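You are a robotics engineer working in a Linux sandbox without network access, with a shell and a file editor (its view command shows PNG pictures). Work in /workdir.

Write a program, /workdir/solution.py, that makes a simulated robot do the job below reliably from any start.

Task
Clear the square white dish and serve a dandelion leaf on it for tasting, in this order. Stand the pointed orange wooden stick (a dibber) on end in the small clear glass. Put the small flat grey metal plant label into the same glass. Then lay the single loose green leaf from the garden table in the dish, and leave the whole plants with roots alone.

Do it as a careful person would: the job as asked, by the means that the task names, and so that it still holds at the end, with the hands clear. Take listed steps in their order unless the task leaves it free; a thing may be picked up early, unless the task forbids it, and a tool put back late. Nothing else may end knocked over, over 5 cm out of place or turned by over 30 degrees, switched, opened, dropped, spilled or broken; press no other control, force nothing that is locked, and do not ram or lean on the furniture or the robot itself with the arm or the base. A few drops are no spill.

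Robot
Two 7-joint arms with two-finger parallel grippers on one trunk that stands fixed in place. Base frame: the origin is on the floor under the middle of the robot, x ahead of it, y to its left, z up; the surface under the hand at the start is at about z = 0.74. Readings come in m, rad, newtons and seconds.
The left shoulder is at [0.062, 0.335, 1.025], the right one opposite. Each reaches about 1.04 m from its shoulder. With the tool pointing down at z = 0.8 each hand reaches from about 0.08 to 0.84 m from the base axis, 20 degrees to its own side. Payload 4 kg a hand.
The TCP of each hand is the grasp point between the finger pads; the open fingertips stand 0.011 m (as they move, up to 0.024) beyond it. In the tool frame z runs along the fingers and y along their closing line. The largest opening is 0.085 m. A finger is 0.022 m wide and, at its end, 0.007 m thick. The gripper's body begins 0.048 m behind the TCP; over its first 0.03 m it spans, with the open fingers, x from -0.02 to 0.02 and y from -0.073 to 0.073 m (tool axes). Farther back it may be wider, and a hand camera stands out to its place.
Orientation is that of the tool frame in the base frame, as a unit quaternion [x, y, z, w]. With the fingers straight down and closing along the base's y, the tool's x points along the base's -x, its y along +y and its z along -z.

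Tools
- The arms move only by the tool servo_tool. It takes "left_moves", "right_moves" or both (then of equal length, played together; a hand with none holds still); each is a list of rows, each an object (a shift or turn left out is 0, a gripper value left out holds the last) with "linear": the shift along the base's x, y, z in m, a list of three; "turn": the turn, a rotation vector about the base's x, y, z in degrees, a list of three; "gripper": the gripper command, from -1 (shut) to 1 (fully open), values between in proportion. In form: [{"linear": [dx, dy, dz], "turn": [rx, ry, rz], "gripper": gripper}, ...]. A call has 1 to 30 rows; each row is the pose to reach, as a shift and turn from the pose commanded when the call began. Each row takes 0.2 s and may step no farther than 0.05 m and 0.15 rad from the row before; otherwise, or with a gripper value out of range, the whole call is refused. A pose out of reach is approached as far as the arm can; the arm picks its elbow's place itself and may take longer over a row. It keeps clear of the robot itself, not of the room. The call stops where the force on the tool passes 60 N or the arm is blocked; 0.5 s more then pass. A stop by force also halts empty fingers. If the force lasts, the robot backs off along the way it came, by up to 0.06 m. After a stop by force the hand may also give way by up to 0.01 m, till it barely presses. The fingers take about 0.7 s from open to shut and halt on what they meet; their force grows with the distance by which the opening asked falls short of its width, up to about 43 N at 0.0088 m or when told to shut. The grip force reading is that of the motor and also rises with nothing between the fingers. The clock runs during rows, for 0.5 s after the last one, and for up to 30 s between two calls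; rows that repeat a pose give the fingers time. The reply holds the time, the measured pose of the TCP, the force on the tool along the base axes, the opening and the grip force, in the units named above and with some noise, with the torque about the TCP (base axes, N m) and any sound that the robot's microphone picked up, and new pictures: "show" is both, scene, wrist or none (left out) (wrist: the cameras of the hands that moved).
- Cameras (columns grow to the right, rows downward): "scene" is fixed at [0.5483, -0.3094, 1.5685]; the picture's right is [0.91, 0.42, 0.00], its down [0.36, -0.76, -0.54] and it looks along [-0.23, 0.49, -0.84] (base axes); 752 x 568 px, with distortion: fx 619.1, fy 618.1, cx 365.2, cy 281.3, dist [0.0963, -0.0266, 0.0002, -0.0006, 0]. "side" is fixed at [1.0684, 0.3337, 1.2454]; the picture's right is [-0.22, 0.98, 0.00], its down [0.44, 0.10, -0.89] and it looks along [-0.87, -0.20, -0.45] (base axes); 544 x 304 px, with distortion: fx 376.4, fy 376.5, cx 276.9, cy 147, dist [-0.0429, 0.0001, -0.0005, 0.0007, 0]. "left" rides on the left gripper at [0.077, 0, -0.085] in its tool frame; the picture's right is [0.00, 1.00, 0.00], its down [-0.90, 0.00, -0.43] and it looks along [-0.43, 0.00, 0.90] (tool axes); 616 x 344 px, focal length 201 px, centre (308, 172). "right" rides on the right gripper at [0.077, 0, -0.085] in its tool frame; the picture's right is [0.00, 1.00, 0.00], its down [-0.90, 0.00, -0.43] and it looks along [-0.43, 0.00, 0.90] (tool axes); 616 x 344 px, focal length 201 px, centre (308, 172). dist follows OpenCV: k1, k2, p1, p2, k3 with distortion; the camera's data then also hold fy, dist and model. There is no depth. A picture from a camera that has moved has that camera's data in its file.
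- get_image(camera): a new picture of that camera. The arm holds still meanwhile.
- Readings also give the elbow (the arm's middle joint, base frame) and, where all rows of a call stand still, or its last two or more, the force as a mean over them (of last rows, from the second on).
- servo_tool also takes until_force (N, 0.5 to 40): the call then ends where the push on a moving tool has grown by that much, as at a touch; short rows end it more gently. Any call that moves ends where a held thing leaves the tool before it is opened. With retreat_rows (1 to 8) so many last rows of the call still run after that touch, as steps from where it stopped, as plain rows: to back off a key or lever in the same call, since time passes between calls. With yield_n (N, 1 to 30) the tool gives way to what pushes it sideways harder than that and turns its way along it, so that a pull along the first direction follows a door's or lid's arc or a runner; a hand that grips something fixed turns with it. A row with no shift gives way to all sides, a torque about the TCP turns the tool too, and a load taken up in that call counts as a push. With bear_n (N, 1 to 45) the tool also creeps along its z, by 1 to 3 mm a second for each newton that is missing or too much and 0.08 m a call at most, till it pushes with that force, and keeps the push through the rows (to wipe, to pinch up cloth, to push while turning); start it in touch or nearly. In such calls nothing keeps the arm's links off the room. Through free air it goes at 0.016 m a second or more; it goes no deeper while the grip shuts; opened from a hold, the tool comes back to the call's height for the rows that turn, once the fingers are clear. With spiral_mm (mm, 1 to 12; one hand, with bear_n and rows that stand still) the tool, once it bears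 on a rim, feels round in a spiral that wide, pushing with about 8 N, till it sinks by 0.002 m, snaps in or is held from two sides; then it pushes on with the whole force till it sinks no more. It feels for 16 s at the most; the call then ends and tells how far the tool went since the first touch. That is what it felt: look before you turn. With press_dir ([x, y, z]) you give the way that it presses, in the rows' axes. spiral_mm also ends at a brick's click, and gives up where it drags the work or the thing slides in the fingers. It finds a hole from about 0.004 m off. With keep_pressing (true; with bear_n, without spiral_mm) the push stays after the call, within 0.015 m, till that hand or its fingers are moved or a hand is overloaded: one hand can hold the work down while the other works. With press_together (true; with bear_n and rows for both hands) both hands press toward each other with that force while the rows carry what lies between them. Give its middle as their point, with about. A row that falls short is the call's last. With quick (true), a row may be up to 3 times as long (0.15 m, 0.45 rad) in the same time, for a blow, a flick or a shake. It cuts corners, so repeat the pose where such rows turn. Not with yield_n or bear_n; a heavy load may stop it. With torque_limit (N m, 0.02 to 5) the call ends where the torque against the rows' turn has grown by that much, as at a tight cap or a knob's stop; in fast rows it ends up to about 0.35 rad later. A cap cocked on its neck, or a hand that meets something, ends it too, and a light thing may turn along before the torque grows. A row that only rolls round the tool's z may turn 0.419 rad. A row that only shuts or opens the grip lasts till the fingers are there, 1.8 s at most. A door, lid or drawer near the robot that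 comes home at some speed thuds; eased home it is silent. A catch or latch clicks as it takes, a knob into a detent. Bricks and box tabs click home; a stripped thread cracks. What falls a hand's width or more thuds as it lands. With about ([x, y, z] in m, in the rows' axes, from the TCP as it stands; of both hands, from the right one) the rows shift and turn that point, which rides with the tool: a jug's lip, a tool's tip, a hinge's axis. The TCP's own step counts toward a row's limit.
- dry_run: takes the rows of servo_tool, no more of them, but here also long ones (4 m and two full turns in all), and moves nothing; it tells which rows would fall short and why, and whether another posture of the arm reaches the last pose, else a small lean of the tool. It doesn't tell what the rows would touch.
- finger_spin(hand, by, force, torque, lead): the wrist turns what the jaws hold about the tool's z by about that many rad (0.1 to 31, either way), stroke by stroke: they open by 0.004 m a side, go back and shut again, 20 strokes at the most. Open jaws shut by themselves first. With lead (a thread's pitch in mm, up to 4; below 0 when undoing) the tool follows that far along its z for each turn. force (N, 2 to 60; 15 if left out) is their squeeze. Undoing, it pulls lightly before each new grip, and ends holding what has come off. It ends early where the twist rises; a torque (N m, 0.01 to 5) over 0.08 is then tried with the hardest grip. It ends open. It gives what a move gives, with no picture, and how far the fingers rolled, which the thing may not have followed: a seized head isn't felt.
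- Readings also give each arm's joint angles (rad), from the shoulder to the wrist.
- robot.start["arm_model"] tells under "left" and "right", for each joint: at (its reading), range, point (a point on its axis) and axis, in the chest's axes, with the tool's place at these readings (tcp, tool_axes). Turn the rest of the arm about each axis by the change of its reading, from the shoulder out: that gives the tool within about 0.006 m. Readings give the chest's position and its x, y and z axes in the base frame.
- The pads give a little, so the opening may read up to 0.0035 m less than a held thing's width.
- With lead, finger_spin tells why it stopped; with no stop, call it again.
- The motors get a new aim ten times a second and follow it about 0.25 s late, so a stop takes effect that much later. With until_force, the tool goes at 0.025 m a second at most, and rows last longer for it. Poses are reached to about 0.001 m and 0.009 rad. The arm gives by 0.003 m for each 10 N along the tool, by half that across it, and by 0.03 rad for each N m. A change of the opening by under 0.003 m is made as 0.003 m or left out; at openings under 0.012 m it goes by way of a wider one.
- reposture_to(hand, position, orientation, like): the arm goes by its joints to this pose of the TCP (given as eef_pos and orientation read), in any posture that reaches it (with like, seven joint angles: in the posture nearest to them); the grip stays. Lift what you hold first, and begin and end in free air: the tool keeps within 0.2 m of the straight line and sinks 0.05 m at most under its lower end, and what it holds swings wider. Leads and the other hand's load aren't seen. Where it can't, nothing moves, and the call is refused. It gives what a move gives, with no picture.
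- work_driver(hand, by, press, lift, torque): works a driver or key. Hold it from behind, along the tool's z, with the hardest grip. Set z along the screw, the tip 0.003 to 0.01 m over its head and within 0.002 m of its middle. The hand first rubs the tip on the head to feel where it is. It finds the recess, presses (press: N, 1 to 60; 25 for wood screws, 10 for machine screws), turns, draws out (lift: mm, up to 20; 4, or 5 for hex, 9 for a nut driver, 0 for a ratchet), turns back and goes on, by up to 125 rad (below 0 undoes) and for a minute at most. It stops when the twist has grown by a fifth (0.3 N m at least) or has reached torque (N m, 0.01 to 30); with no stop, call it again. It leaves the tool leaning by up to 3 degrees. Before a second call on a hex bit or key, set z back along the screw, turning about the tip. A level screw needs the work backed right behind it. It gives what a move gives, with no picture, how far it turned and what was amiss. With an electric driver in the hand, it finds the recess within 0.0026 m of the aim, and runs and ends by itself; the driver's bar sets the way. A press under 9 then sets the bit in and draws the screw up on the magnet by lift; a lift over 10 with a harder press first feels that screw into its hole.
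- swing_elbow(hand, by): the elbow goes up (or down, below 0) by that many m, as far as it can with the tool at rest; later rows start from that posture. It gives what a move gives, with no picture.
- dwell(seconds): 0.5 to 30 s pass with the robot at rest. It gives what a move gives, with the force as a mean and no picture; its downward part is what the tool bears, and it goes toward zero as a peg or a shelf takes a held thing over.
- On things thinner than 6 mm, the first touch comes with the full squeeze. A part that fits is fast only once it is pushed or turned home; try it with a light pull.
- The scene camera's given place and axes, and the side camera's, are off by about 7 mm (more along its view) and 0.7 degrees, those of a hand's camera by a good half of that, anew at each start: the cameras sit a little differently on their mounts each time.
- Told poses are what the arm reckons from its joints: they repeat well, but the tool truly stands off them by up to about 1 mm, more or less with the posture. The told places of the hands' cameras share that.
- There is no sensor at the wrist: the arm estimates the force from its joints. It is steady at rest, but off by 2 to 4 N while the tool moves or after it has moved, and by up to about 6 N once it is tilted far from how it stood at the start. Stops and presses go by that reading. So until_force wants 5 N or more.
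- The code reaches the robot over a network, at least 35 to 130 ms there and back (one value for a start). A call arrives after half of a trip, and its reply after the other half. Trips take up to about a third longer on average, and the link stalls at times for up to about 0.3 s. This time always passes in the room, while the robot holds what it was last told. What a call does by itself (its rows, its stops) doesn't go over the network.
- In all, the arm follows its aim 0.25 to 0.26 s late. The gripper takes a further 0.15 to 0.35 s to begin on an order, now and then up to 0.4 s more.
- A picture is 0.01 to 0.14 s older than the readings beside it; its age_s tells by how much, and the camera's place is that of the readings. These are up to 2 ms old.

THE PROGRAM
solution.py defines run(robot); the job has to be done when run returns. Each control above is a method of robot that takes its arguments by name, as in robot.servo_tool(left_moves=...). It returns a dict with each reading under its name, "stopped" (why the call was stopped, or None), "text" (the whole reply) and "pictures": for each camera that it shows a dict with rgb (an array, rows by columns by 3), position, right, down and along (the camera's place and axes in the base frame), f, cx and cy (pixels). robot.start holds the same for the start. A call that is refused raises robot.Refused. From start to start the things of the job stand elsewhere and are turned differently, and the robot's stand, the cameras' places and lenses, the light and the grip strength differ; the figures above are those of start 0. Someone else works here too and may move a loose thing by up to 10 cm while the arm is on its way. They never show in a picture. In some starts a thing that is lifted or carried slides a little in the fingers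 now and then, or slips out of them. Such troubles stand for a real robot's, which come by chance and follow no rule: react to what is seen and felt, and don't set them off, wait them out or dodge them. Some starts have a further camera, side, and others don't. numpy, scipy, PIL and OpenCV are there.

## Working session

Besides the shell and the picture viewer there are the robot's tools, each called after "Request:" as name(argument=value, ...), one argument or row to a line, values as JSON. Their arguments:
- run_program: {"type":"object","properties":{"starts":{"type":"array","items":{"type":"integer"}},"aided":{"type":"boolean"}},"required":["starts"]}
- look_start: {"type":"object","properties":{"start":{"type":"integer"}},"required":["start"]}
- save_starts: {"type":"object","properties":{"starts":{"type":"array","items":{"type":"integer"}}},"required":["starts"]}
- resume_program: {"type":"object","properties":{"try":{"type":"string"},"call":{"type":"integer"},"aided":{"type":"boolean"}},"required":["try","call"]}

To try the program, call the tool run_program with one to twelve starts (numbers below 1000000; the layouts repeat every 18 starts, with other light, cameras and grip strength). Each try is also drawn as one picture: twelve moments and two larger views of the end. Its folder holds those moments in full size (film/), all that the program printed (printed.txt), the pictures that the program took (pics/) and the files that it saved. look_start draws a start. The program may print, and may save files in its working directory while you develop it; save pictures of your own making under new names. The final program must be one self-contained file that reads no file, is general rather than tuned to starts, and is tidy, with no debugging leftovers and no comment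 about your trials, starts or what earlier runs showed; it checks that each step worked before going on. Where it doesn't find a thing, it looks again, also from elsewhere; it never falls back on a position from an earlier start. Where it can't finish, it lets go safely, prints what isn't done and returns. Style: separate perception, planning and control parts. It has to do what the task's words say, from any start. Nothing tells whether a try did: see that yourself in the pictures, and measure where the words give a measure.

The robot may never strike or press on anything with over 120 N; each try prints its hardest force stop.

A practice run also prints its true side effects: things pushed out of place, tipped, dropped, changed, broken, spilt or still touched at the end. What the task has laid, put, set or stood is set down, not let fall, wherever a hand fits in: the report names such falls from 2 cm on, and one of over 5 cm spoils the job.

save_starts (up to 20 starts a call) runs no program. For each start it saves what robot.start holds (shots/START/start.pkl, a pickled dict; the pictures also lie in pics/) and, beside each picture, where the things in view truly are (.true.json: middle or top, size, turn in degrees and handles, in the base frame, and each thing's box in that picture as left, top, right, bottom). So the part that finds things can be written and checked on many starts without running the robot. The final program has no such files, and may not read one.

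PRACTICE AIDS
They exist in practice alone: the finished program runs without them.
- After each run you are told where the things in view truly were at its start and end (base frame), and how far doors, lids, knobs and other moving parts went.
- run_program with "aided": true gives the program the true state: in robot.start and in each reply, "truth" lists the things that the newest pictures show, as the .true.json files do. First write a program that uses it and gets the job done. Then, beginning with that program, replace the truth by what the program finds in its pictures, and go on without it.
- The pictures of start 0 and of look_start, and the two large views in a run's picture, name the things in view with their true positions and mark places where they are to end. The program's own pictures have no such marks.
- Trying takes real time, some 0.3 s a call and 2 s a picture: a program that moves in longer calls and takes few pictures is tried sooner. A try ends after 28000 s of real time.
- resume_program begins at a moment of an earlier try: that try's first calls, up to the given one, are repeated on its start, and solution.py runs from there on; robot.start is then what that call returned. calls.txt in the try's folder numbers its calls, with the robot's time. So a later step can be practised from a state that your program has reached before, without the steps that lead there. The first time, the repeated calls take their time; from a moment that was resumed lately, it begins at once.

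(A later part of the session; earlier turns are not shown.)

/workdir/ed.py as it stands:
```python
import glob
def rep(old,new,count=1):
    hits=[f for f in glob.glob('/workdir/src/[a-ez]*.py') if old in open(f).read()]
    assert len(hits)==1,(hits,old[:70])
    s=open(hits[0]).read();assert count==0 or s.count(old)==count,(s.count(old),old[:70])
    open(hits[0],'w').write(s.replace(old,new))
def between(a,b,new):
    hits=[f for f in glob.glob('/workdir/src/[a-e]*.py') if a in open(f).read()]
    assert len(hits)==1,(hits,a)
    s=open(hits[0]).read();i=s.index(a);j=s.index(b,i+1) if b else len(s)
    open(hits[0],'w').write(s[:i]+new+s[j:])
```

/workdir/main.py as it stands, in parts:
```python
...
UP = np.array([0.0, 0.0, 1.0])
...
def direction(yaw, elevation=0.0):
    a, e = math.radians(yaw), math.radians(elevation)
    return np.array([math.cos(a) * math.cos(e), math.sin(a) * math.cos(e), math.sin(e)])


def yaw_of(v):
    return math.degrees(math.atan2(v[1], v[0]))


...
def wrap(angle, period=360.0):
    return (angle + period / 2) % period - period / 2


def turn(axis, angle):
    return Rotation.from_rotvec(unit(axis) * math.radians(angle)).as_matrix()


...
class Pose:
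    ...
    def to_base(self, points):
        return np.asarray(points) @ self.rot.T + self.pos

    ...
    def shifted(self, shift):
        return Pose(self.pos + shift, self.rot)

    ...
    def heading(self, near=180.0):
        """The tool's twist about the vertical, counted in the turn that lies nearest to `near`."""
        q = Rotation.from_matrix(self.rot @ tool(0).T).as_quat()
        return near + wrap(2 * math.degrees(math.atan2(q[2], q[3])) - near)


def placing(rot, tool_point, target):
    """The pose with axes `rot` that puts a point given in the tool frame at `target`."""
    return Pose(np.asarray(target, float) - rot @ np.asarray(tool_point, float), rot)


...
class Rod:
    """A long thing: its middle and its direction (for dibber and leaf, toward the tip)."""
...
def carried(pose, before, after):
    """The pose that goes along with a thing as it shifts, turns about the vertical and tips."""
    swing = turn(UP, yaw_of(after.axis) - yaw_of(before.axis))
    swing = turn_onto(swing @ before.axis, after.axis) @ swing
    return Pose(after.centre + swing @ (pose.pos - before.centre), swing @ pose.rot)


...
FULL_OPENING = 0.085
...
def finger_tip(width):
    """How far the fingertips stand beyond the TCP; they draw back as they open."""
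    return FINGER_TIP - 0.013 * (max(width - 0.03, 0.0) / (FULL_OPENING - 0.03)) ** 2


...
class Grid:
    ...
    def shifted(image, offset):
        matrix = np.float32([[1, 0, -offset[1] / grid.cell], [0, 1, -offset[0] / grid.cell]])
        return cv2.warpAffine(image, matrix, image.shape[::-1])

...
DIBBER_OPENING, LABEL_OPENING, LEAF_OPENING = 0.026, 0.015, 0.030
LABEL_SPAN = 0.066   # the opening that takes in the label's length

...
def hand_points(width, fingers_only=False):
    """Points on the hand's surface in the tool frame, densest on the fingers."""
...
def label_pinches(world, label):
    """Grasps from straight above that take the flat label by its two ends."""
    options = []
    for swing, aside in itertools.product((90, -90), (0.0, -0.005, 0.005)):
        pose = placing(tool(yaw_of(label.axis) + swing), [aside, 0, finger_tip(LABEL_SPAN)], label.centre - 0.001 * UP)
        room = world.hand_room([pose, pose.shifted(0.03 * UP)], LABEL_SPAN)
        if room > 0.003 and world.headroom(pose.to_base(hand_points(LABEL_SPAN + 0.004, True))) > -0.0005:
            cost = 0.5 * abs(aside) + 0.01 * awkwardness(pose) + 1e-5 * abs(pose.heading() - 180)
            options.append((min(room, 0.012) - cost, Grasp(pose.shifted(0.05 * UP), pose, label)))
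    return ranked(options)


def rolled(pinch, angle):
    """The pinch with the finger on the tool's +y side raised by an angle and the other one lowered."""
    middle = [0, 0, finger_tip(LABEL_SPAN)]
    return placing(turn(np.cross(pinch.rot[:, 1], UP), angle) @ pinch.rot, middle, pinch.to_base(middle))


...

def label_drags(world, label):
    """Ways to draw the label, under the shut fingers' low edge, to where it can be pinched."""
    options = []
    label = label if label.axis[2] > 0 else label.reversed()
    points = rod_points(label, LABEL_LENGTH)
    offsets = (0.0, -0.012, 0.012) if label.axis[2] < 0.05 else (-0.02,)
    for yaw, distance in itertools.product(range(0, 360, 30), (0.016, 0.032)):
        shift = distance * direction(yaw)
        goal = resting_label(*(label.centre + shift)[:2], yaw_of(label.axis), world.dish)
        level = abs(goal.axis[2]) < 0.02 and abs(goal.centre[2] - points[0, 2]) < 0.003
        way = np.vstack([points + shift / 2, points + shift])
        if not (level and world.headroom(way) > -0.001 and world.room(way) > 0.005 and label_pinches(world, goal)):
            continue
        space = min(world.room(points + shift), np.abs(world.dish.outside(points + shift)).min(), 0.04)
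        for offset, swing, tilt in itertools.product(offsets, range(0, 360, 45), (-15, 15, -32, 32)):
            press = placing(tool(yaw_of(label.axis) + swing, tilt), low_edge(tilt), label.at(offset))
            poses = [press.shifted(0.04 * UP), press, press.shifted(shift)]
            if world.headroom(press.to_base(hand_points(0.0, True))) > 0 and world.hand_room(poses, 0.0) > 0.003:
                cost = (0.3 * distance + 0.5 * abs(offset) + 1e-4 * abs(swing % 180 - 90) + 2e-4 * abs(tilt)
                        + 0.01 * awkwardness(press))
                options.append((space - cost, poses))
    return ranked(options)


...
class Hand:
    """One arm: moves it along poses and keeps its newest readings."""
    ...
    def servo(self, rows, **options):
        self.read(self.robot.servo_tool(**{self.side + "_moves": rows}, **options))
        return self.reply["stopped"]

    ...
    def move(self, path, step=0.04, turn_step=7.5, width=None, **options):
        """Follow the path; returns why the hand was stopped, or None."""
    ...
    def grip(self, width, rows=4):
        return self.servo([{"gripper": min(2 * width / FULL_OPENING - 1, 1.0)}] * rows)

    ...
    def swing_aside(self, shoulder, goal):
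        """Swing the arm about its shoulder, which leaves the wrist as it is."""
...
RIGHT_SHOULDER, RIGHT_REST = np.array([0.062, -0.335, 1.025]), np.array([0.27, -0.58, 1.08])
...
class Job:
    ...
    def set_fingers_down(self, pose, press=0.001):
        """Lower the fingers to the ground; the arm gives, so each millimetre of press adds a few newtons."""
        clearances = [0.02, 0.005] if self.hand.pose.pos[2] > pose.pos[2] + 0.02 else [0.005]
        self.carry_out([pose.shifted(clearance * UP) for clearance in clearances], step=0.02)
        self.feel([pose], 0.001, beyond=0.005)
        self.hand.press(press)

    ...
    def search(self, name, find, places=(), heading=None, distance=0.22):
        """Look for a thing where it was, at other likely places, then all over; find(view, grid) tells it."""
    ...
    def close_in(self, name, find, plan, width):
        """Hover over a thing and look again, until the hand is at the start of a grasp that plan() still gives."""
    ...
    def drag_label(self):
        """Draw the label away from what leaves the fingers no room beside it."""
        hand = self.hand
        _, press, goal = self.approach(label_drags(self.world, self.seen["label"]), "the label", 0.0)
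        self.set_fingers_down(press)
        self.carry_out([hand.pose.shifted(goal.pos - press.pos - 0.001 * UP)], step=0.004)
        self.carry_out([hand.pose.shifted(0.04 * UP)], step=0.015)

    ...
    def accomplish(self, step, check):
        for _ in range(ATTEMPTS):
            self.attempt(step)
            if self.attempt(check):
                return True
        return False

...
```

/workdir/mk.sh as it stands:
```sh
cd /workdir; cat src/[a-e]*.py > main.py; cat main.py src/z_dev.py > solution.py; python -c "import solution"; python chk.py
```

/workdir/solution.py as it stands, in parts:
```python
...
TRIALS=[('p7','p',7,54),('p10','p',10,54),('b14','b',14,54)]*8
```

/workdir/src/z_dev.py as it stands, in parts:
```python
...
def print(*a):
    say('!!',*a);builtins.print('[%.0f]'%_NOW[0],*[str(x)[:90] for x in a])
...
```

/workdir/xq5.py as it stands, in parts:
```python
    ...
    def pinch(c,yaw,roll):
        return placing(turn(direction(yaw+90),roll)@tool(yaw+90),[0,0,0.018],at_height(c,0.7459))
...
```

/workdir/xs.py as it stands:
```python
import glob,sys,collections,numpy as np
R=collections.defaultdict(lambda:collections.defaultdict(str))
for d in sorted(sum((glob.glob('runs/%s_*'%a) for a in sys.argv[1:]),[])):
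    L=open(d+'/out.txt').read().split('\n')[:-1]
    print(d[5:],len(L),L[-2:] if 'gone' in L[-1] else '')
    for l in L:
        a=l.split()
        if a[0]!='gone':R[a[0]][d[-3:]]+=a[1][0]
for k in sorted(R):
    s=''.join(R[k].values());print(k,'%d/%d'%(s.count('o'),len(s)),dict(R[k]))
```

Request:
run_program(
  starts=[111,112,117],
  aided=true,
)

```text
start 111: the program ran to its end; ended at 258 s after 161 calls; force stops 0; side effects: none; picture: runs/046_start111/film.png
truly, at the start (base frame, m): wooden dibber middle [0.53, 0.112, 0.76], turned 161.0 degrees; small glass top [0.54, 0.392, 0.749], turned -116.0 degrees; zinc plant label middle [0.565, 0.121, 0.747], turned -22.0 degrees; dandelion leaf middle [0.52, -0.171, 0.741], its own corners [[0.468, -0.118, 0.741], [0.531, -0.215, 0.743], [0.564, -0.204, 0.743], [0.473, -0.114, 0.741]], 100% lying open; dish top [0.578, 0.141, 0.746], turned 71.0 degrees; twine spool middle [0.556, 0.036, 0.778], turned 90.0 degrees; small glass middle [0.54, 0.392, 0.769], turned -116.0 degrees; twine end middle [0.602, 0.032, 0.752]; short twine middle [0.641, -0.023, 0.741]; twine coil middle [0.642, 0.064, 0.742]; square dish middle [0.577, 0.141, 0.749], turned 71.0 degrees; cigarette stub middle [0.711, 0.046, 0.76], turned 98.0 degrees; cigarette stub middle [0.718, 0.036, 0.753], turned 170.0 degrees; cigarette stub middle [0.725, 0.048, 0.76], turned 78.0 degrees; wooden salad bowl middle [0.765, 0.46, 0.795], turned 90.0 degrees; cigarette stub middle [0.717, 0.058, 0.753], turned 174.0 degrees
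truly, at the end (base frame, m): wooden dibber middle [0.531, 0.409, 0.812], turned 117.0 degrees; small glass top [0.54, 0.392, 0.749], turned -116.0 degrees; zinc plant label middle [0.555, 0.118, 0.746], turned -9.0 degrees; dandelion leaf middle [0.52, -0.171, 0.741], its own corners [[0.468, -0.118, 0.741], [0.531, -0.215, 0.743], [0.564, -0.204, 0.743], [0.473, -0.114, 0.741]], 100% lying open; dish top [0.574, 0.143, 0.745], turned 70.0 degrees; square dish middle [0.574, 0.143, 0.747], turned 70.0 degrees; twine spool middle [0.556, 0.036, 0.778], turned 90.0 degrees; twine end middle [0.603, 0.031, 0.753]; twine coil middle [0.642, 0.064, 0.742]; cigarette stub middle [0.711, 0.046, 0.76], turned 98.0 degrees; cigarette stub middle [0.717, 0.058, 0.753], turned 174.0 degrees; cigarette stub middle [0.722, 0.069, 0.753], turned -178.0 degrees; short twine middle [0.641, -0.023, 0.741]; ashtray middle [0.72, 0.052, 0.753], turned 90.0 degrees; cigarette stub middle [0.725, 0.048, 0.76], turned 78.0 degrees; cigarette stub middle [0.718, 0.036, 0.753], turned 170.0 degrees

start 112: the program ran to its end; ended at 287 s after 179 calls; force stops 0; side effects: none; picture: runs/046_start112/film.png
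truly, at the start (base frame, m): wooden dibber middle [0.48, 0.162, 0.76], turned 161.0 degrees; small glass top [0.313, 0.055, 0.749], turned 9.0 degrees; zinc plant label middle [0.515, 0.171, 0.747], turned -22.0 degrees; dandelion leaf middle [0.47, -0.121, 0.741], its own corners [[0.418, -0.068, 0.741], [0.481, -0.165, 0.743], [0.514, -0.154, 0.743], [0.423, -0.064, 0.741]], 100% lying open; dish top [0.528, 0.191, 0.746], turned 71.0 degrees; twine spool middle [0.506, 0.086, 0.778], turned 90.0 degrees; short twine middle [0.591, 0.027, 0.741]; twine end middle [0.552, 0.082, 0.752]; chopping board middle [0.714, -0.161, 0.744], turned -48.0 degrees; cigarette stub middle [0.661, 0.096, 0.76], turned 98.0 degrees; square dish middle [0.527, 0.191, 0.749], turned 71.0 degrees; cigarette stub middle [0.668, 0.086, 0.753], turned 170.0 degrees; twine coil middle [0.592, 0.114, 0.742]; cigarette stub middle [0.675, 0.098, 0.76], turned 78.0 degrees; cigarette stub middle [0.674, 0.097, 0.753], turned -174.0 degrees; cigarette stub middle [0.667, 0.108, 0.753], turned 174.0 degrees
truly, at the end (base frame, m): wooden dibber middle [0.294, 0.061, 0.812], turned 159.0 degrees; small glass top [0.313, 0.055, 0.749], turned 9.0 degrees; zinc plant label middle [0.51, 0.173, 0.746], turned -23.0 degrees; dandelion leaf middle [0.47, -0.121, 0.741], its own corners [[0.418, -0.068, 0.741], [0.481, -0.165, 0.743], [0.514, -0.154, 0.743], [0.423, -0.064, 0.741]], 100% lying open; dish top [0.529, 0.191, 0.745], turned 70.0 degrees; square dish middle [0.529, 0.191, 0.747], turned 70.0 degrees; twine spool middle [0.506, 0.086, 0.778], turned 90.0 degrees; twine end middle [0.558, 0.077, 0.753]; twine coil middle [0.592, 0.114, 0.742]; cigarette stub middle [0.661, 0.096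, 0.76], turned 98.0 degrees; cigarette stub middle [0.667, 0.108, 0.753], turned 174.0 degrees; cigarette stub middle [0.672, 0.119, 0.753], turned -178.0 degrees; short twine middle [0.591, 0.027, 0.741]; ashtray middle [0.67, 0.102, 0.753], turned 90.0 degrees; cigarette stub middle [0.675, 0.098, 0.76], turned 78.0 degrees; cigarette stub middle [0.668, 0.086, 0.753], turned 170.0 degrees

start 117: the program ran to its end; ended at 410 s after 261 calls; force stops 0; side effects: none; picture: runs/046_start117/film.png
truly, at the start (base frame, m): wooden dibber middle [0.48, 0.113, 0.76], turned 161.0 degrees; small glass top [0.312, 0.121, 0.749], turned -59.0 degrees; zinc plant label middle [0.514, 0.121, 0.747], turned -22.0 degrees; dandelion leaf middle [0.47, -0.171, 0.741], its own corners [[0.418, -0.118, 0.741], [0.481, -0.215, 0.743], [0.514, -0.204, 0.743], [0.423, -0.114, 0.741]], 100% lying open; dish top [0.527, 0.141, 0.746], turned 71.0 degrees; twine spool middle [0.506, 0.036, 0.778], turned 90.0 degrees; twine end middle [0.552, 0.032, 0.752]; short twine middle [0.591, -0.023, 0.741]; square dish middle [0.527, 0.141, 0.749], turned 71.0 degrees; small glass middle [0.312, 0.121, 0.769], turned -59.0 degrees; twine coil middle [0.592, 0.064, 0.742]; cigarette stub middle [0.661, 0.046, 0.76], turned 98.0 degrees; cigarette stub middle [0.668, 0.036, 0.753], turned 170.0 degrees; cigarette stub middle [0.675, 0.048, 0.76], turned 78.0 degrees; wooden salad bowl middle [0.715, 0.46, 0.795], turned 90.0 degrees; cigarette stub middle [0.674, 0.047, 0.753], turned -174.0 degrees
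truly, at the end (base frame, m): wooden dibber middle [0.292, 0.126, 0.812], turned 163.0 degrees; small glass top [0.312, 0.121, 0.749], turned -59.0 degrees; zinc plant label middle [0.512, 0.123, 0.746], turned -21.0 degrees; dandelion leaf middle [0.47, -0.171, 0.741], its own corners [[0.418, -0.118, 0.741], [0.481, -0.215, 0.743], [0.514, -0.204, 0.743], [0.423, -0.114, 0.741]], 100% lying open; dish top [0.531, 0.141, 0.745], turned 70.0 degrees; square dish middle [0.531, 0.141, 0.747], turned 70.0 degrees; twine spool middle [0.506, 0.036, 0.778], turned 90.0 degrees; twine end middle [0.558, 0.032, 0.753]; twine coil middle [0.593, 0.064, 0.742]; cigarette stub middle [0.661, 0.046, 0.76], turned 98.0 degrees; cigarette stub middle [0.667, 0.058, 0.753], turned 174.0 degrees; cigarette stub middle [0.672, 0.069, 0.753], turned -178.0 degrees; short twine middle [0.591, -0.023, 0.741]; ashtray middle [0.67, 0.052, 0.753], turned 90.0 degrees; cigarette stub middle [0.675, 0.048, 0.76], turned 78.0 degrees; cigarette stub middle [0.668, 0.036, 0.753], turned 170.0 degrees
```

```bash
cd /workdir; tail -n 30 runs/046*/out.txt | cut -c1-200; cat runs/046*/printed.txt | head -20
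```

```text
==> runs/046_start111/out.txt <==
p7 ok e -0.6 -0.5 0.3 h248 -1.9/5 2.0/6 S -0.06 | r 0.1 fz 12 57.1/17 fz 12 rise 2.1 r 0.6 up 57.1/17
b14 ok e -0.7 -1.0 0.4 h247 -1.1/4 2.3/6 S -0.36 | r 0.1 fz 15 57.5/17 fz 14 rise 4.3 r 0.5 up 57.5/18
b14 ok e -1.4 -1.2 0.8 h247 -1.5/4 2.5/5 S -0.16 | r -0.1 fz 15 57.5/16 fz 12 rise 2.3 r 0.2 up 57.1/17
b14 ok e -1.4 -0.9 0.5 h248 -1.9/5 2.3/6 S -0.11 | r 0.0 fz 15 57.5/16 fz 13 rise 2.2 r 0.2 up 57.1/18
p7 SLIP e -1.9 -0.5 0.5 h247 -2.0/6 2.4/6 S -0.18 | r -0.1 fz 11 57.5/18 fz 12 rise 2.6 r 0.0 up 57.1/17
gone there is no clear way to the label

==> runs/046_start112/out.txt <==
p7 ok e -0.1 1.0 0.3 h248 -2.0/9 2.5/8 S -0.16 | r 0.2 fz 10 57.2/17 fz 16 rise 3.5 r 0.3 up 57.2/17
p7 ok e -1.1 1.0 -0.0 h247 -1.8/6 2.3/10 S 0.07 | r 0.4 fz 12 57.6/19 fz 18 rise 2.8 r 0.5 up 57.6/18
p10 ok e -0.7 1.2 0.1 h248 -2.1/8 2.3/8 S 0.19 | r 0.5 fz 16 57.6/20 fz 25 rise 4.3 r 0.5 up 57.2/19
p10 ok e -1.5 0.6 0.7 h246 -2.1/8 2.4/9 S 0.23 | r 0.1 fz 14 57.6/19 fz 25 rise 2.9 r 0.3 up 57.2/18
p10 ok e -1.3 0.7 0.7 h246 -1.3/7 2.7/7 S 0.01 | r 0.3 fz 15 57.6/18 fz 23 rise 3.9 r 0.0 up 57.2/17
b14 ok e -1.0 0.8 0.4 h248 -1.0/8 2.2/6 S -0.70 | r 0.3 fz 12 57.2/19 fz 13 rise 3.5 r -0.0 up 57.2/18
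gone there is no clear way to the label

==> runs/046_start117/out.txt <==
p7 ok e 1.4 0.1 0.4 h248 -1.8/6 2.2/7 S 0.07 | r 0.3 fz 13 57.1/19 fz 16 rise 1.6 r 0.2 up 57.1/18
p7 ok e 1.6 0.4 -0.1 h247 -1.7/5 2.4/9 S 0.51 | r 0.5 fz 12 57.7/19 fz 16 rise 2.4 r 0.6 up 57.7/18
p10 ok e 1.5 0.1 1.1 h247 -2.2/5 2.2/6 S 0.30 | r 0.3 fz 14 57.1/19 fz 22 rise 3.7 r 0.3 up 57.1/18
p10 ok e 1.6 -0.0 0.5 h248 -2.0/7 2.4/7 S 0.32 | r 0.2 fz 20 57.7/17 fz 21 rise 1.9 r 0.5 up 57.7/19
p10 ok e 1.6 0.4 0.6 h247 -2.1/7 2.3/8 S 0.26 | r 0.0 fz 20 57.7/18 fz 22 rise 2.1 r 0.2 up 57.1/17
p10 ok e 1.9 0.3 0.9 h247 -2.0/6 2.2/8 S 0.23 | r 0.1 fz 21 57.7/18 fz 22 rise 1.9 r 0.3 up 57.7/17
b14 ok e 1.4 0.8 1.0 h247 -1.8/5 2.4/7 S -0.17 | r 0.0 fz 16 57.7/18 fz 14 rise 1.9 r 0.0 up 57.7/18
p7 ok e 0.9 0.2 0.2 h251 -1.3/6 2.2/8 S -0.45 | r -0.1 fz 10 57.7/18 fz 16 rise 1.7 r -0.0 up 57.7/18
b14 ok e 0.9 0.3 0.1 h248 -2.1/6 2.4/8 S -0.30 | r -0.0 fz 15 57.1/19 fz 14 rise 2.0 r 0.1 up 57.1/19
p10 ok e 1.0 0.9 -0.2 h247 -2.1/7 2.2/6 S -0.25 | r 0.0 fz 21 57.1/18 fz 20 rise 1.8 r 0.1 up 57.1/18
gone there is no clear way to the label
```

```bash
cd /workdir; cat > e1.py <<'E'
from ed import *
rep("LABEL_SPAN = 0.066","LABEL_SPAN = 0.065")
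rep("hand_points(LABEL_SPAN + 0.004, True)","hand_points(LABEL_SPAN + 0.002, True)")
between('def rolled(','def label_drags(','')
E
python e1.py; sh mk.sh; cat > xq7.py <<'E'

def rolled(pinch, angle):
    middle = [0, 0, finger_tip(LABEL_SPAN)]
    return placing(turn(np.cross(pinch.rot[:, 1], UP), angle) @ pinch.rot, middle, pinch.to_base(middle))
def run(robot):
    import random
    job=Job(robot);hand=job.hand;out=open('out.txt','w');rnd=random.Random(int(1e4*robot.start['left_eef_pos'][0]))
    Hand(robot, "right").swing_aside(RIGHT_SHOULDER, RIGHT_REST)
    job.accomplish(job.survey, lambda: job.world.glass)
    job.accomplish(job.stand_dibber, job.dibber_is_in)
    lab=job.search("label", job.find_label, [job.world.dish.centre], 170)
    c0=lab.centre-job.world.dish.centre-0.002*direction(161);yaw0=yaw_of(lab.axis)
    def roll_of():return 57.3*hand.pose.rot[2,1]
    def fz():return hand.reply['left_contact_force'][2]
    trials=list(TRIALS);rnd.shuffle(trials)
    for name,roll,press,width in trials:
        try:
            if not label_pinches(job.world,job.seen['label']): job.drag_label();job.search("label", job.find_label, [job.world.dish.centre], 170);print('drag',file=out)
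            grasp=job.close_in("label", job.find_label, label_pinches, LABEL_SPAN)
        except Setback as s:
            try:
                job.search("label", job.find_label, [job.world.dish.centre], 170);continue
            except Setback: print('gone',s,file=out);break
        T={t['name']:t for t in hand.reply['truth'] if 'top' not in t};t=T.get('zinc plant label')
        e=(np.array(t['centre'])-grasp.thing.centre)@grasp.pose.rot*1e3 if t else np.zeros(3)
        o=['e %.1f %.1f %.1f h%.0f'%(e[0],e[1],wrap(t['yaw']-yaw_of(grasp.thing.axis),180) if t else 0,grasp.pose.heading())]
        job.set_fingers_down(rolled(grasp.pose,roll),0.0);o.append('zt %.1f r %.1f'%(1e3*(hand.pose.pos[2]-grasp.pose.pos[2]),roll_of()))
        hand.press(press*0.001)
        if hand.reply['stopped']:o.append('STOP '+hand.reply['stopped'][:60])
        z0=hand.pose.pos[2];o.append('| z %.1f r %.1f fz %.0f'%(1e3*(z0-grasp.pose.pos[2]),roll_of(),fz()));res='ok'
        for w in (width,width-3,width-6):
            st=hand.servo([{"gripper":2*w*0.001/FULL_OPENING-1}]*2);o.append('%.1f/%.0f'%(hand.width*1e3,hand.squeeze))
            if st:o.append('STOP '+st[:60])
            if hand.width<0.0582:break
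        o.append('fz %.0f rise %.1f r %.1f'%(fz(),(hand.pose.pos[2]-z0)*1e3,roll_of()))
        back=carried(grasp.pose,grasp.thing,Rod(job.world.dish.centre+c0,direction(yaw_of(grasp.thing.axis)+wrap(yaw0-yaw_of(grasp.thing.axis),180)))).shifted(0.0045*UP)
        if hand.width<0.0562:
            res='RIDE';hand.press(-0.014)
        else:
            st=hand.servo([{'linear':[0,0,0.004*i]} for i in (1,2,3,4,4)])
            o.append('up %.1f/%.0f'%(hand.width*1e3,hand.squeeze))
            st=st or hand.move([back.shifted(0.015*UP),back.shifted(0.015*UP+0.02*direction(158)),back.shifted(0.015*UP),back],step=0.008)
            if st or hand.width<0.0562:res='SLIP'
        print(name,res,*o,file=out,flush=True)
        hand.grip(LABEL_SPAN,2);hand.move([hand.pose.shifted(0.03*UP)],step=0.025)
E
(cat main.py xq7.py; echo "TRIALS=[('p6',0,6,54),('p9',0,9,54),('p9r-.8',-0.8,9,54),('p9r+.8',0.8,9,54)]*9") > solution.py; python -c "import solution"; grep -h "square dish middle" runs/036_start20[01]/printed.txt | head -2 | cut -c1-100
```

```text
unused: [] []
long: []
```

Request:
run_program(
  starts=[113,117,200,205],
  aided=true,
)

```text
start 113: the program ran to its end; ended at 758 s after 527 calls; force stops 0; side effects: none; picture: runs/047_start113/film.png
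truly, at the start (base frame, m): wooden dibber middle [0.48, 0.163, 0.76], turned 161.0 degrees; small glass top [0.514, 0.43, 0.749], turned 143.0 degrees; zinc plant label middle [0.514, 0.171, 0.747], turned -22.0 degrees; dandelion leaf middle [0.47, -0.121, 0.741], its own corners [[0.418, -0.068, 0.741], [0.481, -0.165, 0.743], [0.514, -0.154, 0.743], [0.423, -0.064, 0.741]], 100% lying open; dish top [0.527, 0.191, 0.746], turned 71.0 degrees; small glass middle [0.514, 0.43, 0.769], turned 143.0 degrees; twine spool middle [0.506, 0.086, 0.778], turned 90.0 degrees; wooden salad bowl middle [0.715, 0.51, 0.795], turned 90.0 degrees; twine end middle [0.552, 0.082, 0.752]; short twine middle [0.591, 0.027, 0.741]; square dish middle [0.527, 0.191, 0.749], turned 71.0 degrees; twine coil middle [0.592, 0.114, 0.742]; cigarette stub middle [0.661, 0.096, 0.76], turned 98.0 degrees; cigarette stub middle [0.668, 0.086, 0.753], turned 170.0 degrees; cigarette stub middle [0.675, 0.098, 0.76], turned 78.0 degrees; cigarette stub middle [0.667, 0.108, 0.753], turned 174.0 degrees
truly, at the end (base frame, m): wooden dibber middle [0.515, 0.45, 0.812], turned 91.0 degrees; small glass top [0.514, 0.43, 0.749], turned 143.0 degrees; zinc plant label middle [0.526, 0.165, 0.746], turned -23.0 degrees; dandelion leaf middle [0.47, -0.121, 0.741], its own corners [[0.418, -0.068, 0.741], [0.481, -0.165, 0.743], [0.514, -0.154, 0.743], [0.423, -0.064, 0.741]], 100% lying open; dish top [0.541, 0.184, 0.745], turned 67.0 degrees; square dish middle [0.541, 0.184, 0.747], turned 67.0 degrees; twine spool middle [0.506, 0.086, 0.778], turned 90.0 degrees; twine end middle [0.56, 0.079, 0.753]; twine coil middle [0.594, 0.106, 0.742]; cigarette stub middle [0.661, 0.096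, 0.76], turned 98.0 degrees; cigarette stub middle [0.667, 0.108, 0.753], turned 174.0 degrees; cigarette stub middle [0.672, 0.119, 0.753], turned -178.0 degrees; short twine middle [0.591, 0.027, 0.741]; ashtray middle [0.67, 0.102, 0.753], turned 90.0 degrees; cigarette stub middle [0.675, 0.098, 0.76], turned 78.0 degrees; cigarette stub middle [0.668, 0.086, 0.753], turned 170.0 degrees

start 117: the program ran to its end; ended at 843 s after 547 calls; force stops 0; side effects: none; picture: runs/047_start117/film.png
truly, at the start (base frame, m): wooden dibber middle [0.48, 0.113, 0.76], turned 161.0 degrees; small glass top [0.312, 0.121, 0.749], turned -59.0 degrees; zinc plant label middle [0.514, 0.121, 0.747], turned -22.0 degrees; dandelion leaf middle [0.47, -0.171, 0.741], its own corners [[0.418, -0.118, 0.741], [0.481, -0.215, 0.743], [0.514, -0.204, 0.743], [0.423, -0.114, 0.741]], 100% lying open; dish top [0.527, 0.141, 0.746], turned 71.0 degrees; twine spool middle [0.506, 0.036, 0.778], turned 90.0 degrees; twine end middle [0.552, 0.032, 0.752]; short twine middle [0.591, -0.023, 0.741]; square dish middle [0.527, 0.141, 0.749], turned 71.0 degrees; small glass middle [0.312, 0.121, 0.769], turned -59.0 degrees; twine coil middle [0.592, 0.064, 0.742]; cigarette stub middle [0.661, 0.046, 0.76], turned 98.0 degrees; cigarette stub middle [0.668, 0.036, 0.753], turned 170.0 degrees; cigarette stub middle [0.675, 0.048, 0.76], turned 78.0 degrees; wooden salad bowl middle [0.715, 0.46, 0.795], turned 90.0 degrees; cigarette stub middle [0.674, 0.047, 0.753], turned -174.0 degrees
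truly, at the end (base frame, m): wooden dibber middle [0.293, 0.126, 0.812], turned 169.0 degrees; small glass top [0.312, 0.121, 0.749], turned -59.0 degrees; zinc plant label middle [0.523, 0.12, 0.747], turned -21.0 degrees; dandelion leaf middle [0.47, -0.171, 0.741], its own corners [[0.418, -0.118, 0.741], [0.481, -0.215, 0.743], [0.514, -0.204, 0.743], [0.423, -0.114, 0.741]], 100% lying open; dish top [0.535, 0.14, 0.746], turned 64.0 degrees; square dish middle [0.535, 0.14, 0.749], turned 64.0 degrees; twine spool middle [0.506, 0.036, 0.778], turned 90.0 degrees; twine end middle [0.553, 0.032, 0.752]; twine coil middle [0.593, 0.062, 0.742]; cigarette stub middle [0.661, 0.046, 0.76], turned 98.0 degrees; cigarette stub middle [0.667, 0.058, 0.753], turned 174.0 degrees; cigarette stub middle [0.672, 0.069, 0.753], turned -178.0 degrees; short twine middle [0.591, -0.023, 0.741]; ashtray middle [0.67, 0.052, 0.753], turned 90.0 degrees; cigarette stub middle [0.675, 0.048, 0.76], turned 78.0 degrees; cigarette stub middle [0.668, 0.036, 0.753], turned 170.0 degrees

start 200: the program ran to its end; ended at 824 s after 549 calls; force stops 0; side effects: none; picture: runs/047_start200/film.png
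truly, at the start (base frame, m): wooden dibber middle [0.48, 0.112, 0.76], turned 161.0 degrees; small glass top [0.461, 0.417, 0.749], turned 66.0 degrees; zinc plant label middle [0.515, 0.121, 0.747], turned -22.0 degrees; dandelion leaf middle [0.47, -0.171, 0.741], its own corners [[0.418, -0.118, 0.741], [0.481, -0.215, 0.743], [0.514, -0.204, 0.743], [0.423, -0.114, 0.741]], 100% lying open; dish top [0.528, 0.141, 0.746], turned 71.0 degrees; small glass middle [0.461, 0.417, 0.769], turned 66.0 degrees; twine spool middle [0.506, 0.036, 0.778], turned 90.0 degrees; wooden salad bowl middle [0.715, 0.46, 0.795], turned 90.0 degrees; twine end middle [0.552, 0.032, 0.752]; short twine middle [0.591, -0.023, 0.741]; square dish middle [0.527, 0.141, 0.749], turned 71.0 degrees; twine coil middle [0.592, 0.064, 0.742]; cigarette stub middle [0.661, 0.046, 0.76], turned 98.0 degrees; cigarette stub middle [0.675, 0.048, 0.76], turned 78.0 degrees; cigarette stub middle [0.667, 0.058, 0.753], turned 174.0 degrees; cigarette stub middle [0.674, 0.047, 0.753], turned -174.0 degrees
truly, at the end (base frame, m): wooden dibber middle [0.447, 0.431, 0.812], turned 134.0 degrees; small glass top [0.461, 0.417, 0.749], turned 66.0 degrees; zinc plant label middle [0.536, 0.113, 0.746], turned -24.0 degrees; dandelion leaf middle [0.47, -0.171, 0.741], its own corners [[0.418, -0.118, 0.741], [0.481, -0.215, 0.743], [0.514, -0.204, 0.743], [0.423, -0.114, 0.741]], 100% lying open; dish top [0.56, 0.129, 0.745], turned 67.0 degrees; square dish middle [0.56, 0.129, 0.747], turned 67.0 degrees; twine spool middle [0.506, 0.036, 0.778], turned 90.0 degrees; twine end middle [0.564, 0.025, 0.752]; twine coil middle [0.617, 0.048, 0.742]; cigarette stub middle [0.661, 0.046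, 0.76], turned 98.0 degrees; cigarette stub middle [0.667, 0.058, 0.753], turned 174.0 degrees; cigarette stub middle [0.672, 0.069, 0.753], turned -178.0 degrees; ashtray middle [0.67, 0.052, 0.753], turned 90.0 degrees; cigarette stub middle [0.675, 0.048, 0.76], turned 78.0 degrees; cigarette stub middle [0.668, 0.036, 0.753], turned 170.0 degrees; cigarette stub middle [0.674, 0.047, 0.753], turned -174.0 degrees
a move was cut short: stopped in row 5 (left hand): the held thing left the tool; the commanded pose is now the measured one

start 205: the program ran to its end; ended at 747 s after 521 calls; force stops 0; side effects: none; picture: runs/047_start205/film.png
truly, at the start (base frame, m): wooden dibber middle [0.43, 0.162, 0.76], turned 161.0 degrees; small glass top [0.3, 0.101, 0.749], turned 30.0 degrees; zinc plant label middle [0.465, 0.171, 0.747], turned -22.0 degrees; dandelion leaf middle [0.42, -0.121, 0.741], its own corners [[0.368, -0.068, 0.741], [0.431, -0.165, 0.743], [0.464, -0.154, 0.743], [0.373, -0.064, 0.741]], 100% lying open; dish top [0.478, 0.191, 0.746], turned 71.0 degrees; wooden salad bowl middle [0.665, 0.51, 0.795], turned 90.0 degrees; twine spool middle [0.456, 0.086, 0.778], turned 90.0 degrees; short twine middle [0.541, 0.027, 0.741]; twine end middle [0.502, 0.082, 0.752]; chopping board middle [0.664, -0.161, 0.744], turned -48.0 degrees; small glass middle [0.3, 0.101, 0.769], turned 30.0 degrees; square dish middle [0.477, 0.191, 0.749], turned 71.0 degrees; cigarette stub middle [0.611, 0.096, 0.76], turned 98.0 degrees; twine coil middle [0.542, 0.114, 0.742]; cigarette stub middle [0.618, 0.086, 0.753], turned 170.0 degrees; cigarette stub middle [0.625, 0.098, 0.76], turned 78.0 degrees
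truly, at the end (base frame, m): wooden dibber middle [0.283, 0.091, 0.812], turned -150.0 degrees; small glass top [0.3, 0.101, 0.749], turned 30.0 degrees; zinc plant label middle [0.488, 0.163, 0.741], turned -21.0 degrees; dandelion leaf middle [0.42, -0.121, 0.741], its own corners [[0.368, -0.068, 0.741], [0.431, -0.165, 0.743], [0.464, -0.154, 0.743], [0.373, -0.064, 0.741]], 100% lying open; dish top [0.497, 0.185, 0.746], turned 69.0 degrees; square dish middle [0.497, 0.185, 0.749], turned 69.0 degrees; twine spool middle [0.456, 0.086, 0.778], turned 90.0 degrees; twine end middle [0.509, 0.08, 0.752]; twine coil middle [0.557, 0.105, 0.742]; cigarette stub middle [0.611, 0.096, 0.76], turned 98.0 degrees; cigarette stub middle [0.617, 0.108, 0.753], turned 174.0 degrees; cigarette stub middle [0.622, 0.119, 0.753], turned -178.0 degrees; ashtray middle [0.62, 0.102, 0.753], turned 90.0 degrees; short twine middle [0.541, 0.027, 0.741]; cigarette stub middle [0.625, 0.098, 0.76], turned 78.0 degrees; cigarette stub middle [0.618, 0.086, 0.753], turned 170.0 degrees
```

```bash
cd /workdir; python xs.py 047; grep -hv " ok " runs/047*/out.txt | cut -c1-170; echo; tail -n 8 runs/047_start205/out.txt; head -12 runs/047_start117/out.txt;  head -8 runs/047_start113/out.txt
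```

```text
047_start113 36 
p6 SLIP e 0.5 -1.0 0.2 h247 zt -0.1 r 0.1 | z -1.4 r 0.6 fz 8 57.3/20 fz 15 rise 1.9 r 0.4 up 57.3/18
p9r+.8 SLIP e 0.1 -1.1 0.9 h247 zt -0.5 r 1.2 | z -1.2 r 0.6 fz 20 57.5/19 fz 21 rise 1.9 r 0.6 up 57.5/19
p9r-.8 SLIP e 0.8 -0.6 0.3 h247 zt -1.3 r -0.3 | z -1.8 r -0.1 fz 18 57.5/20 fz 20 rise 2.1 r 0.1 up 57.3/18
p6 SLIP e 0.6 -1.3 0.2 h248 zt -1.9 r 0.1 | z -2.3 r -0.0 fz 13 57.3/18 fz 16 rise 2.5 r 0.2 up 57.3/17
p6 SLIP e 0.7 -0.5 -0.9 h247 zt -1.8 r 0.1 | z -2.7 r 0.2 fz 12 57.3/19 fz 15 rise 2.9 r 0.1 up 57.3/19
p9r+.8 SLIP e 0.8 -0.4 -0.5 h247 zt -1.3 r 0.8 | z -2.6 r 0.3 fz 13 57.5/18 fz 22 rise 2.8 r 0.1 up 57.3/17
drag
p9 SLIP e 1.7 -0.3 0.6 h247 zt -1.0 r 0.3 | z -3.6 r 0.4 fz 14 57.7/18 fz 22 rise 3.9 r 0.1 up 57.1/20
drag
p9r-.8 SLIP e 1.6 1.1 0.7 h248 zt -0.6 r -0.2 | z -1.1 r -0.1 fz 17 57.7/18 fz 18 rise 1.7 r 0.4 up 57.7/18
p9r-.8 SLIP e 1.2 1.5 -0.4 h270 zt -0.1 r -0.5 | z -1.2 r -0.1 fz 17 57.7/19 fz 20 rise 1.4 r -0.0 up 57.7/19
p9 SLIP e 1.3 0.5 0.5 h246 zt -0.1 r 0.3 | z -1.2 r 0.2 fz 17 57.7/19 fz 17 rise 2.1 r 0.7 up 57.7/18
p9 SLIP e 1.2 0.5 0.5 h247 zt -0.6 r 0.3 | z -0.6 r 0.5 fz 18 57.7/18 fz 20 rise 1.0 r 0.3 up 57.1/17
p9r+.8 SLIP e 1.6 0.0 0.9 h247 zt -0.9 r 0.8 | z -1.3 r 0.4 fz 17 57.7/18 fz 19 rise 2.0 r 0.8 up 57.7/17
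drag
p9r-.8 SLIP e 1.3 0.4 0.8 h247 zt 0.2 r -0.5 | z -1.8 r -0.1 fz 11 57.1/18 fz 17 rise 2.6 r 0.3 up 57.1/18
drag
p6 SLIP e 0.1 1.1 1.3 h247 zt -0.7 r 0.6 | z -1.8 r 0.5 fz 11 57.5/19 fz 16 rise 2.3 r 0.3 up 57.5/18
p6 SLIP e -0.6 1.7 -0.0 h248 zt -1.7 r -0.1 | z -1.6 r 0.0 fz 13 57.5/18 fz 14 rise 1.7 r 0.1 up 57.5/21
p9r-.8 SLIP e -0.2 1.6 -0.1 h247 zt -1.9 r -0.5 | z -2.0 r -0.3 fz 22 57.5/18 fz 23 rise 2.1 r -0.1 up 57.5/17
p6 SLIP e -0.7 1.1 -0.1 h247 zt -1.9 r 0.0 | z -2.2 r 0.0 fz 12 57.3/19 fz 14 rise 2.4 r 0.0 up 57.3/19
p9r-.8 SLIP e 0.1 0.8 0.3 h247 zt -1.7 r -0.2 | z -1.7 r -0.1 fz 18 57.3/16 fz 18 rise 1.8 r -0.1 up 57.3/21
drag
p9r-.8 SLIP e -0.8 1.2 0.4 h248 zt -1.7 r -0.3 | z -1.7 r -0.1 fz 18 57.5/17 fz 18 rise 1.7 r 0.1 up 57.3/21
p9r+.8 SLIP e -0.5 1.1 0.2 h248 zt -1.1 r 1.0 | z -2.3 r 0.3 fz 14 57.3/16 fz 19 rise 2.6 r 0.3 up 57.3/20
p9r+.8 SLIP e 0.3 -0.4 0.9 h247 zt -1.1 r 0.8 | z -1.5 r 0.2 fz 19 57.1/19 fz 23 rise 2.2 r 0.5 up 54.4/0
p9r+.8 RIDE e -0.5 0.1 -0.6 h248 zt -1.0 r 0.8 | z -2.1 r 0.1 fz 16 53.0/8 fz 26 rise 4.8 r 0.2

p6 ok e -0.2 -0.2 -0.4 h247 zt -1.7 r -0.1 | z -0.8 r 0.0 fz 15 57.1/18 fz 17 rise 1.1 r 0.0 up 57.1/19
p6 ok e -0.2 -0.0 -0.4 h247 zt -1.6 r 0.0 | z -1.1 r 0.0 fz 16 57.1/16 fz 17 rise 1.6 r 0.0 up 57.1/19
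p6 ok e 0.2 -0.4 -0.4 h248 zt -1.8 r 0.0 | z -2.7 r 0.1 fz 11 57.1/18 fz 15 rise 3.1 r 0.0 up 57.1/18
p9r+.8 ok e -1.0 -0.4 -0.2 h248 zt -1.1 r 0.8 | z -1.3 r 0.0 fz 20 57.5/18 fz 22 rise 1.8 r 0.1 up 57.1/17
p9 ok e -0.2 0.4 0.0 h247 zt -1.5 r -0.2 | z -1.2 r -0.1 fz 20 57.1/18 fz 21 rise 1.6 r 0.0 up 57.1/18
p9r+.8 SLIP e 0.3 -0.4 0.9 h247 zt -1.1 r 0.8 | z -1.5 r 0.2 fz 19 57.1/19 fz 23 rise 2.2 r 0.5 up 54.4/0
p9r+.8 ok e 0.1 0.1 -0.6 h248 zt -1.4 r 0.8 | z -1.4 r 0.1 fz 20 57.1/18 fz 22 rise 1.7 r 0.1 up 57.1/17
p9r+.8 RIDE e -0.5 0.1 -0.6 h248 zt -1.0 r 0.8 | z -2.1 r 0.1 fz 16 53.0/8 fz 26 rise 4.8 r 0.2
p9 SLIP e 1.7 -0.3 0.6 h247 zt -1.0 r 0.3 | z -3.6 r 0.4 fz 14 57.7/18 fz 22 rise 3.9 r 0.1 up 57.1/20
drag
p6 ok e 1.8 0.5 1.1 h246 zt -0.7 r 0.5 | z -1.6 r 0.6 fz 10 57.1/19 fz 15 rise 2.5 r 0.7 up 57.1/18
p6 ok e 1.8 0.6 0.2 h248 zt -0.3 r 0.1 | z -0.6 r 0.4 fz 12 57.7/17 fz 13 rise 1.6 r 0.5 up 57.1/19
p6 ok e 2.2 0.5 0.5 h246 zt -0.9 r 0.4 | z -1.1 r 0.3 fz 8 57.1/18 fz 14 rise 1.8 r 0.7 up 57.1/20
p6 ok e 1.4 1.1 0.2 h249 zt -0.5 r 0.4 | z -1.9 r 0.3 fz 10 57.1/19 fz 12 rise 2.4 r 0.3 up 57.1/19
p9r+.8 ok e 1.9 0.4 0.2 h248 zt -0.7 r 0.8 | z -0.7 r 0.7 fz 20 57.7/19 fz 20 rise 1.5 r 0.5 up 57.1/18
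p9r-.8 ok e 1.5 0.6 0.5 h248 zt -0.0 r -0.7 | z -1.4 r -0.3 fz 15 57.7/19 fz 18 rise 1.8 r 0.3 up 57.7/19
p9r-.8 SLIP e 1.6 1.1 0.7 h248 zt -0.6 r -0.2 | z -1.1 r -0.1 fz 17 57.7/18 fz 18 rise 1.7 r 0.4 up 57.7/18
p9r-.8 SLIP e 1.2 1.5 -0.4 h270 zt -0.1 r -0.5 | z -1.2 r -0.1 fz 17 57.7/19 fz 20 rise 1.4 r -0.0 up 57.7/19
p9 ok e 1.7 1.1 -0.2 h248 zt -0.4 r 0.2 | z -2.7 r 0.3 fz 16 57.7/18 fz 20 rise 3.2 r 0.5 up 57.7/18
p9 ok e 1.7 -0.1 0.2 h248 zt -0.3 r 0.1 | z -1.3 r 0.3 fz 18 57.7/19 fz 18 rise 1.9 r 0.7 up 57.7/18
p9 ok e 0.8 -1.5 0.3 h248 zt -0.5 r 0.2 | z -2.9 r 0.3 fz 14 57.5/20 fz 21 rise 3.3 r 0.3 up 57.5/19
p6 ok e 1.1 -1.2 0.9 h246 zt -0.9 r 0.5 | z -0.4 r 0.2 fz 10 57.5/18 fz 15 rise 1.0 r 0.5 up 57.5/17
p9r+.8 ok e 1.1 -1.1 0.6 h246 zt -0.8 r 1.0 | z -1.0 r 0.6 fz 19 57.5/19 fz 21 rise 1.6 r 0.8 up 57.5/19
p6 ok e 0.9 -0.2 0.5 h247 zt -0.9 r 0.6 | z -2.3 r 0.4 fz 11 57.3/18 fz 16 rise 3.1 r 0.6 up 57.3/20
p9r-.8 ok e 0.7 -1.1 -0.0 h247 zt -0.2 r -0.8 | z -2.1 r -0.1 fz 15 57.5/19 fz 21 rise 2.6 r 0.2 up 57.5/19
p6 SLIP e 0.5 -1.0 0.2 h247 zt -0.1 r 0.1 | z -1.4 r 0.6 fz 8 57.3/20 fz 15 rise 1.9 r 0.4 up 57.3/18
p9r+.8 ok e 0.5 -0.8 0.1 h248 zt -0.7 r 0.8 | z -1.1 r 0.5 fz 17 57.5/20 fz 22 rise 1.6 r 0.6 up 57.5/19
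p9 ok e 0.7 -0.4 0.6 h246 zt -0.3 r 0.2 | z -2.2 r 0.5 fz 13 57.3/19 fz 20 rise 2.6 r 0.4 up 57.3/18Traceback (most recent call last):
  File "/workdir/xs.py", line 8, in <module>
    if a[0]!='gone':R[a[0]][d[-3:]]+=a[1][0]
                                     ~^^^
IndexError: list index out of range
```

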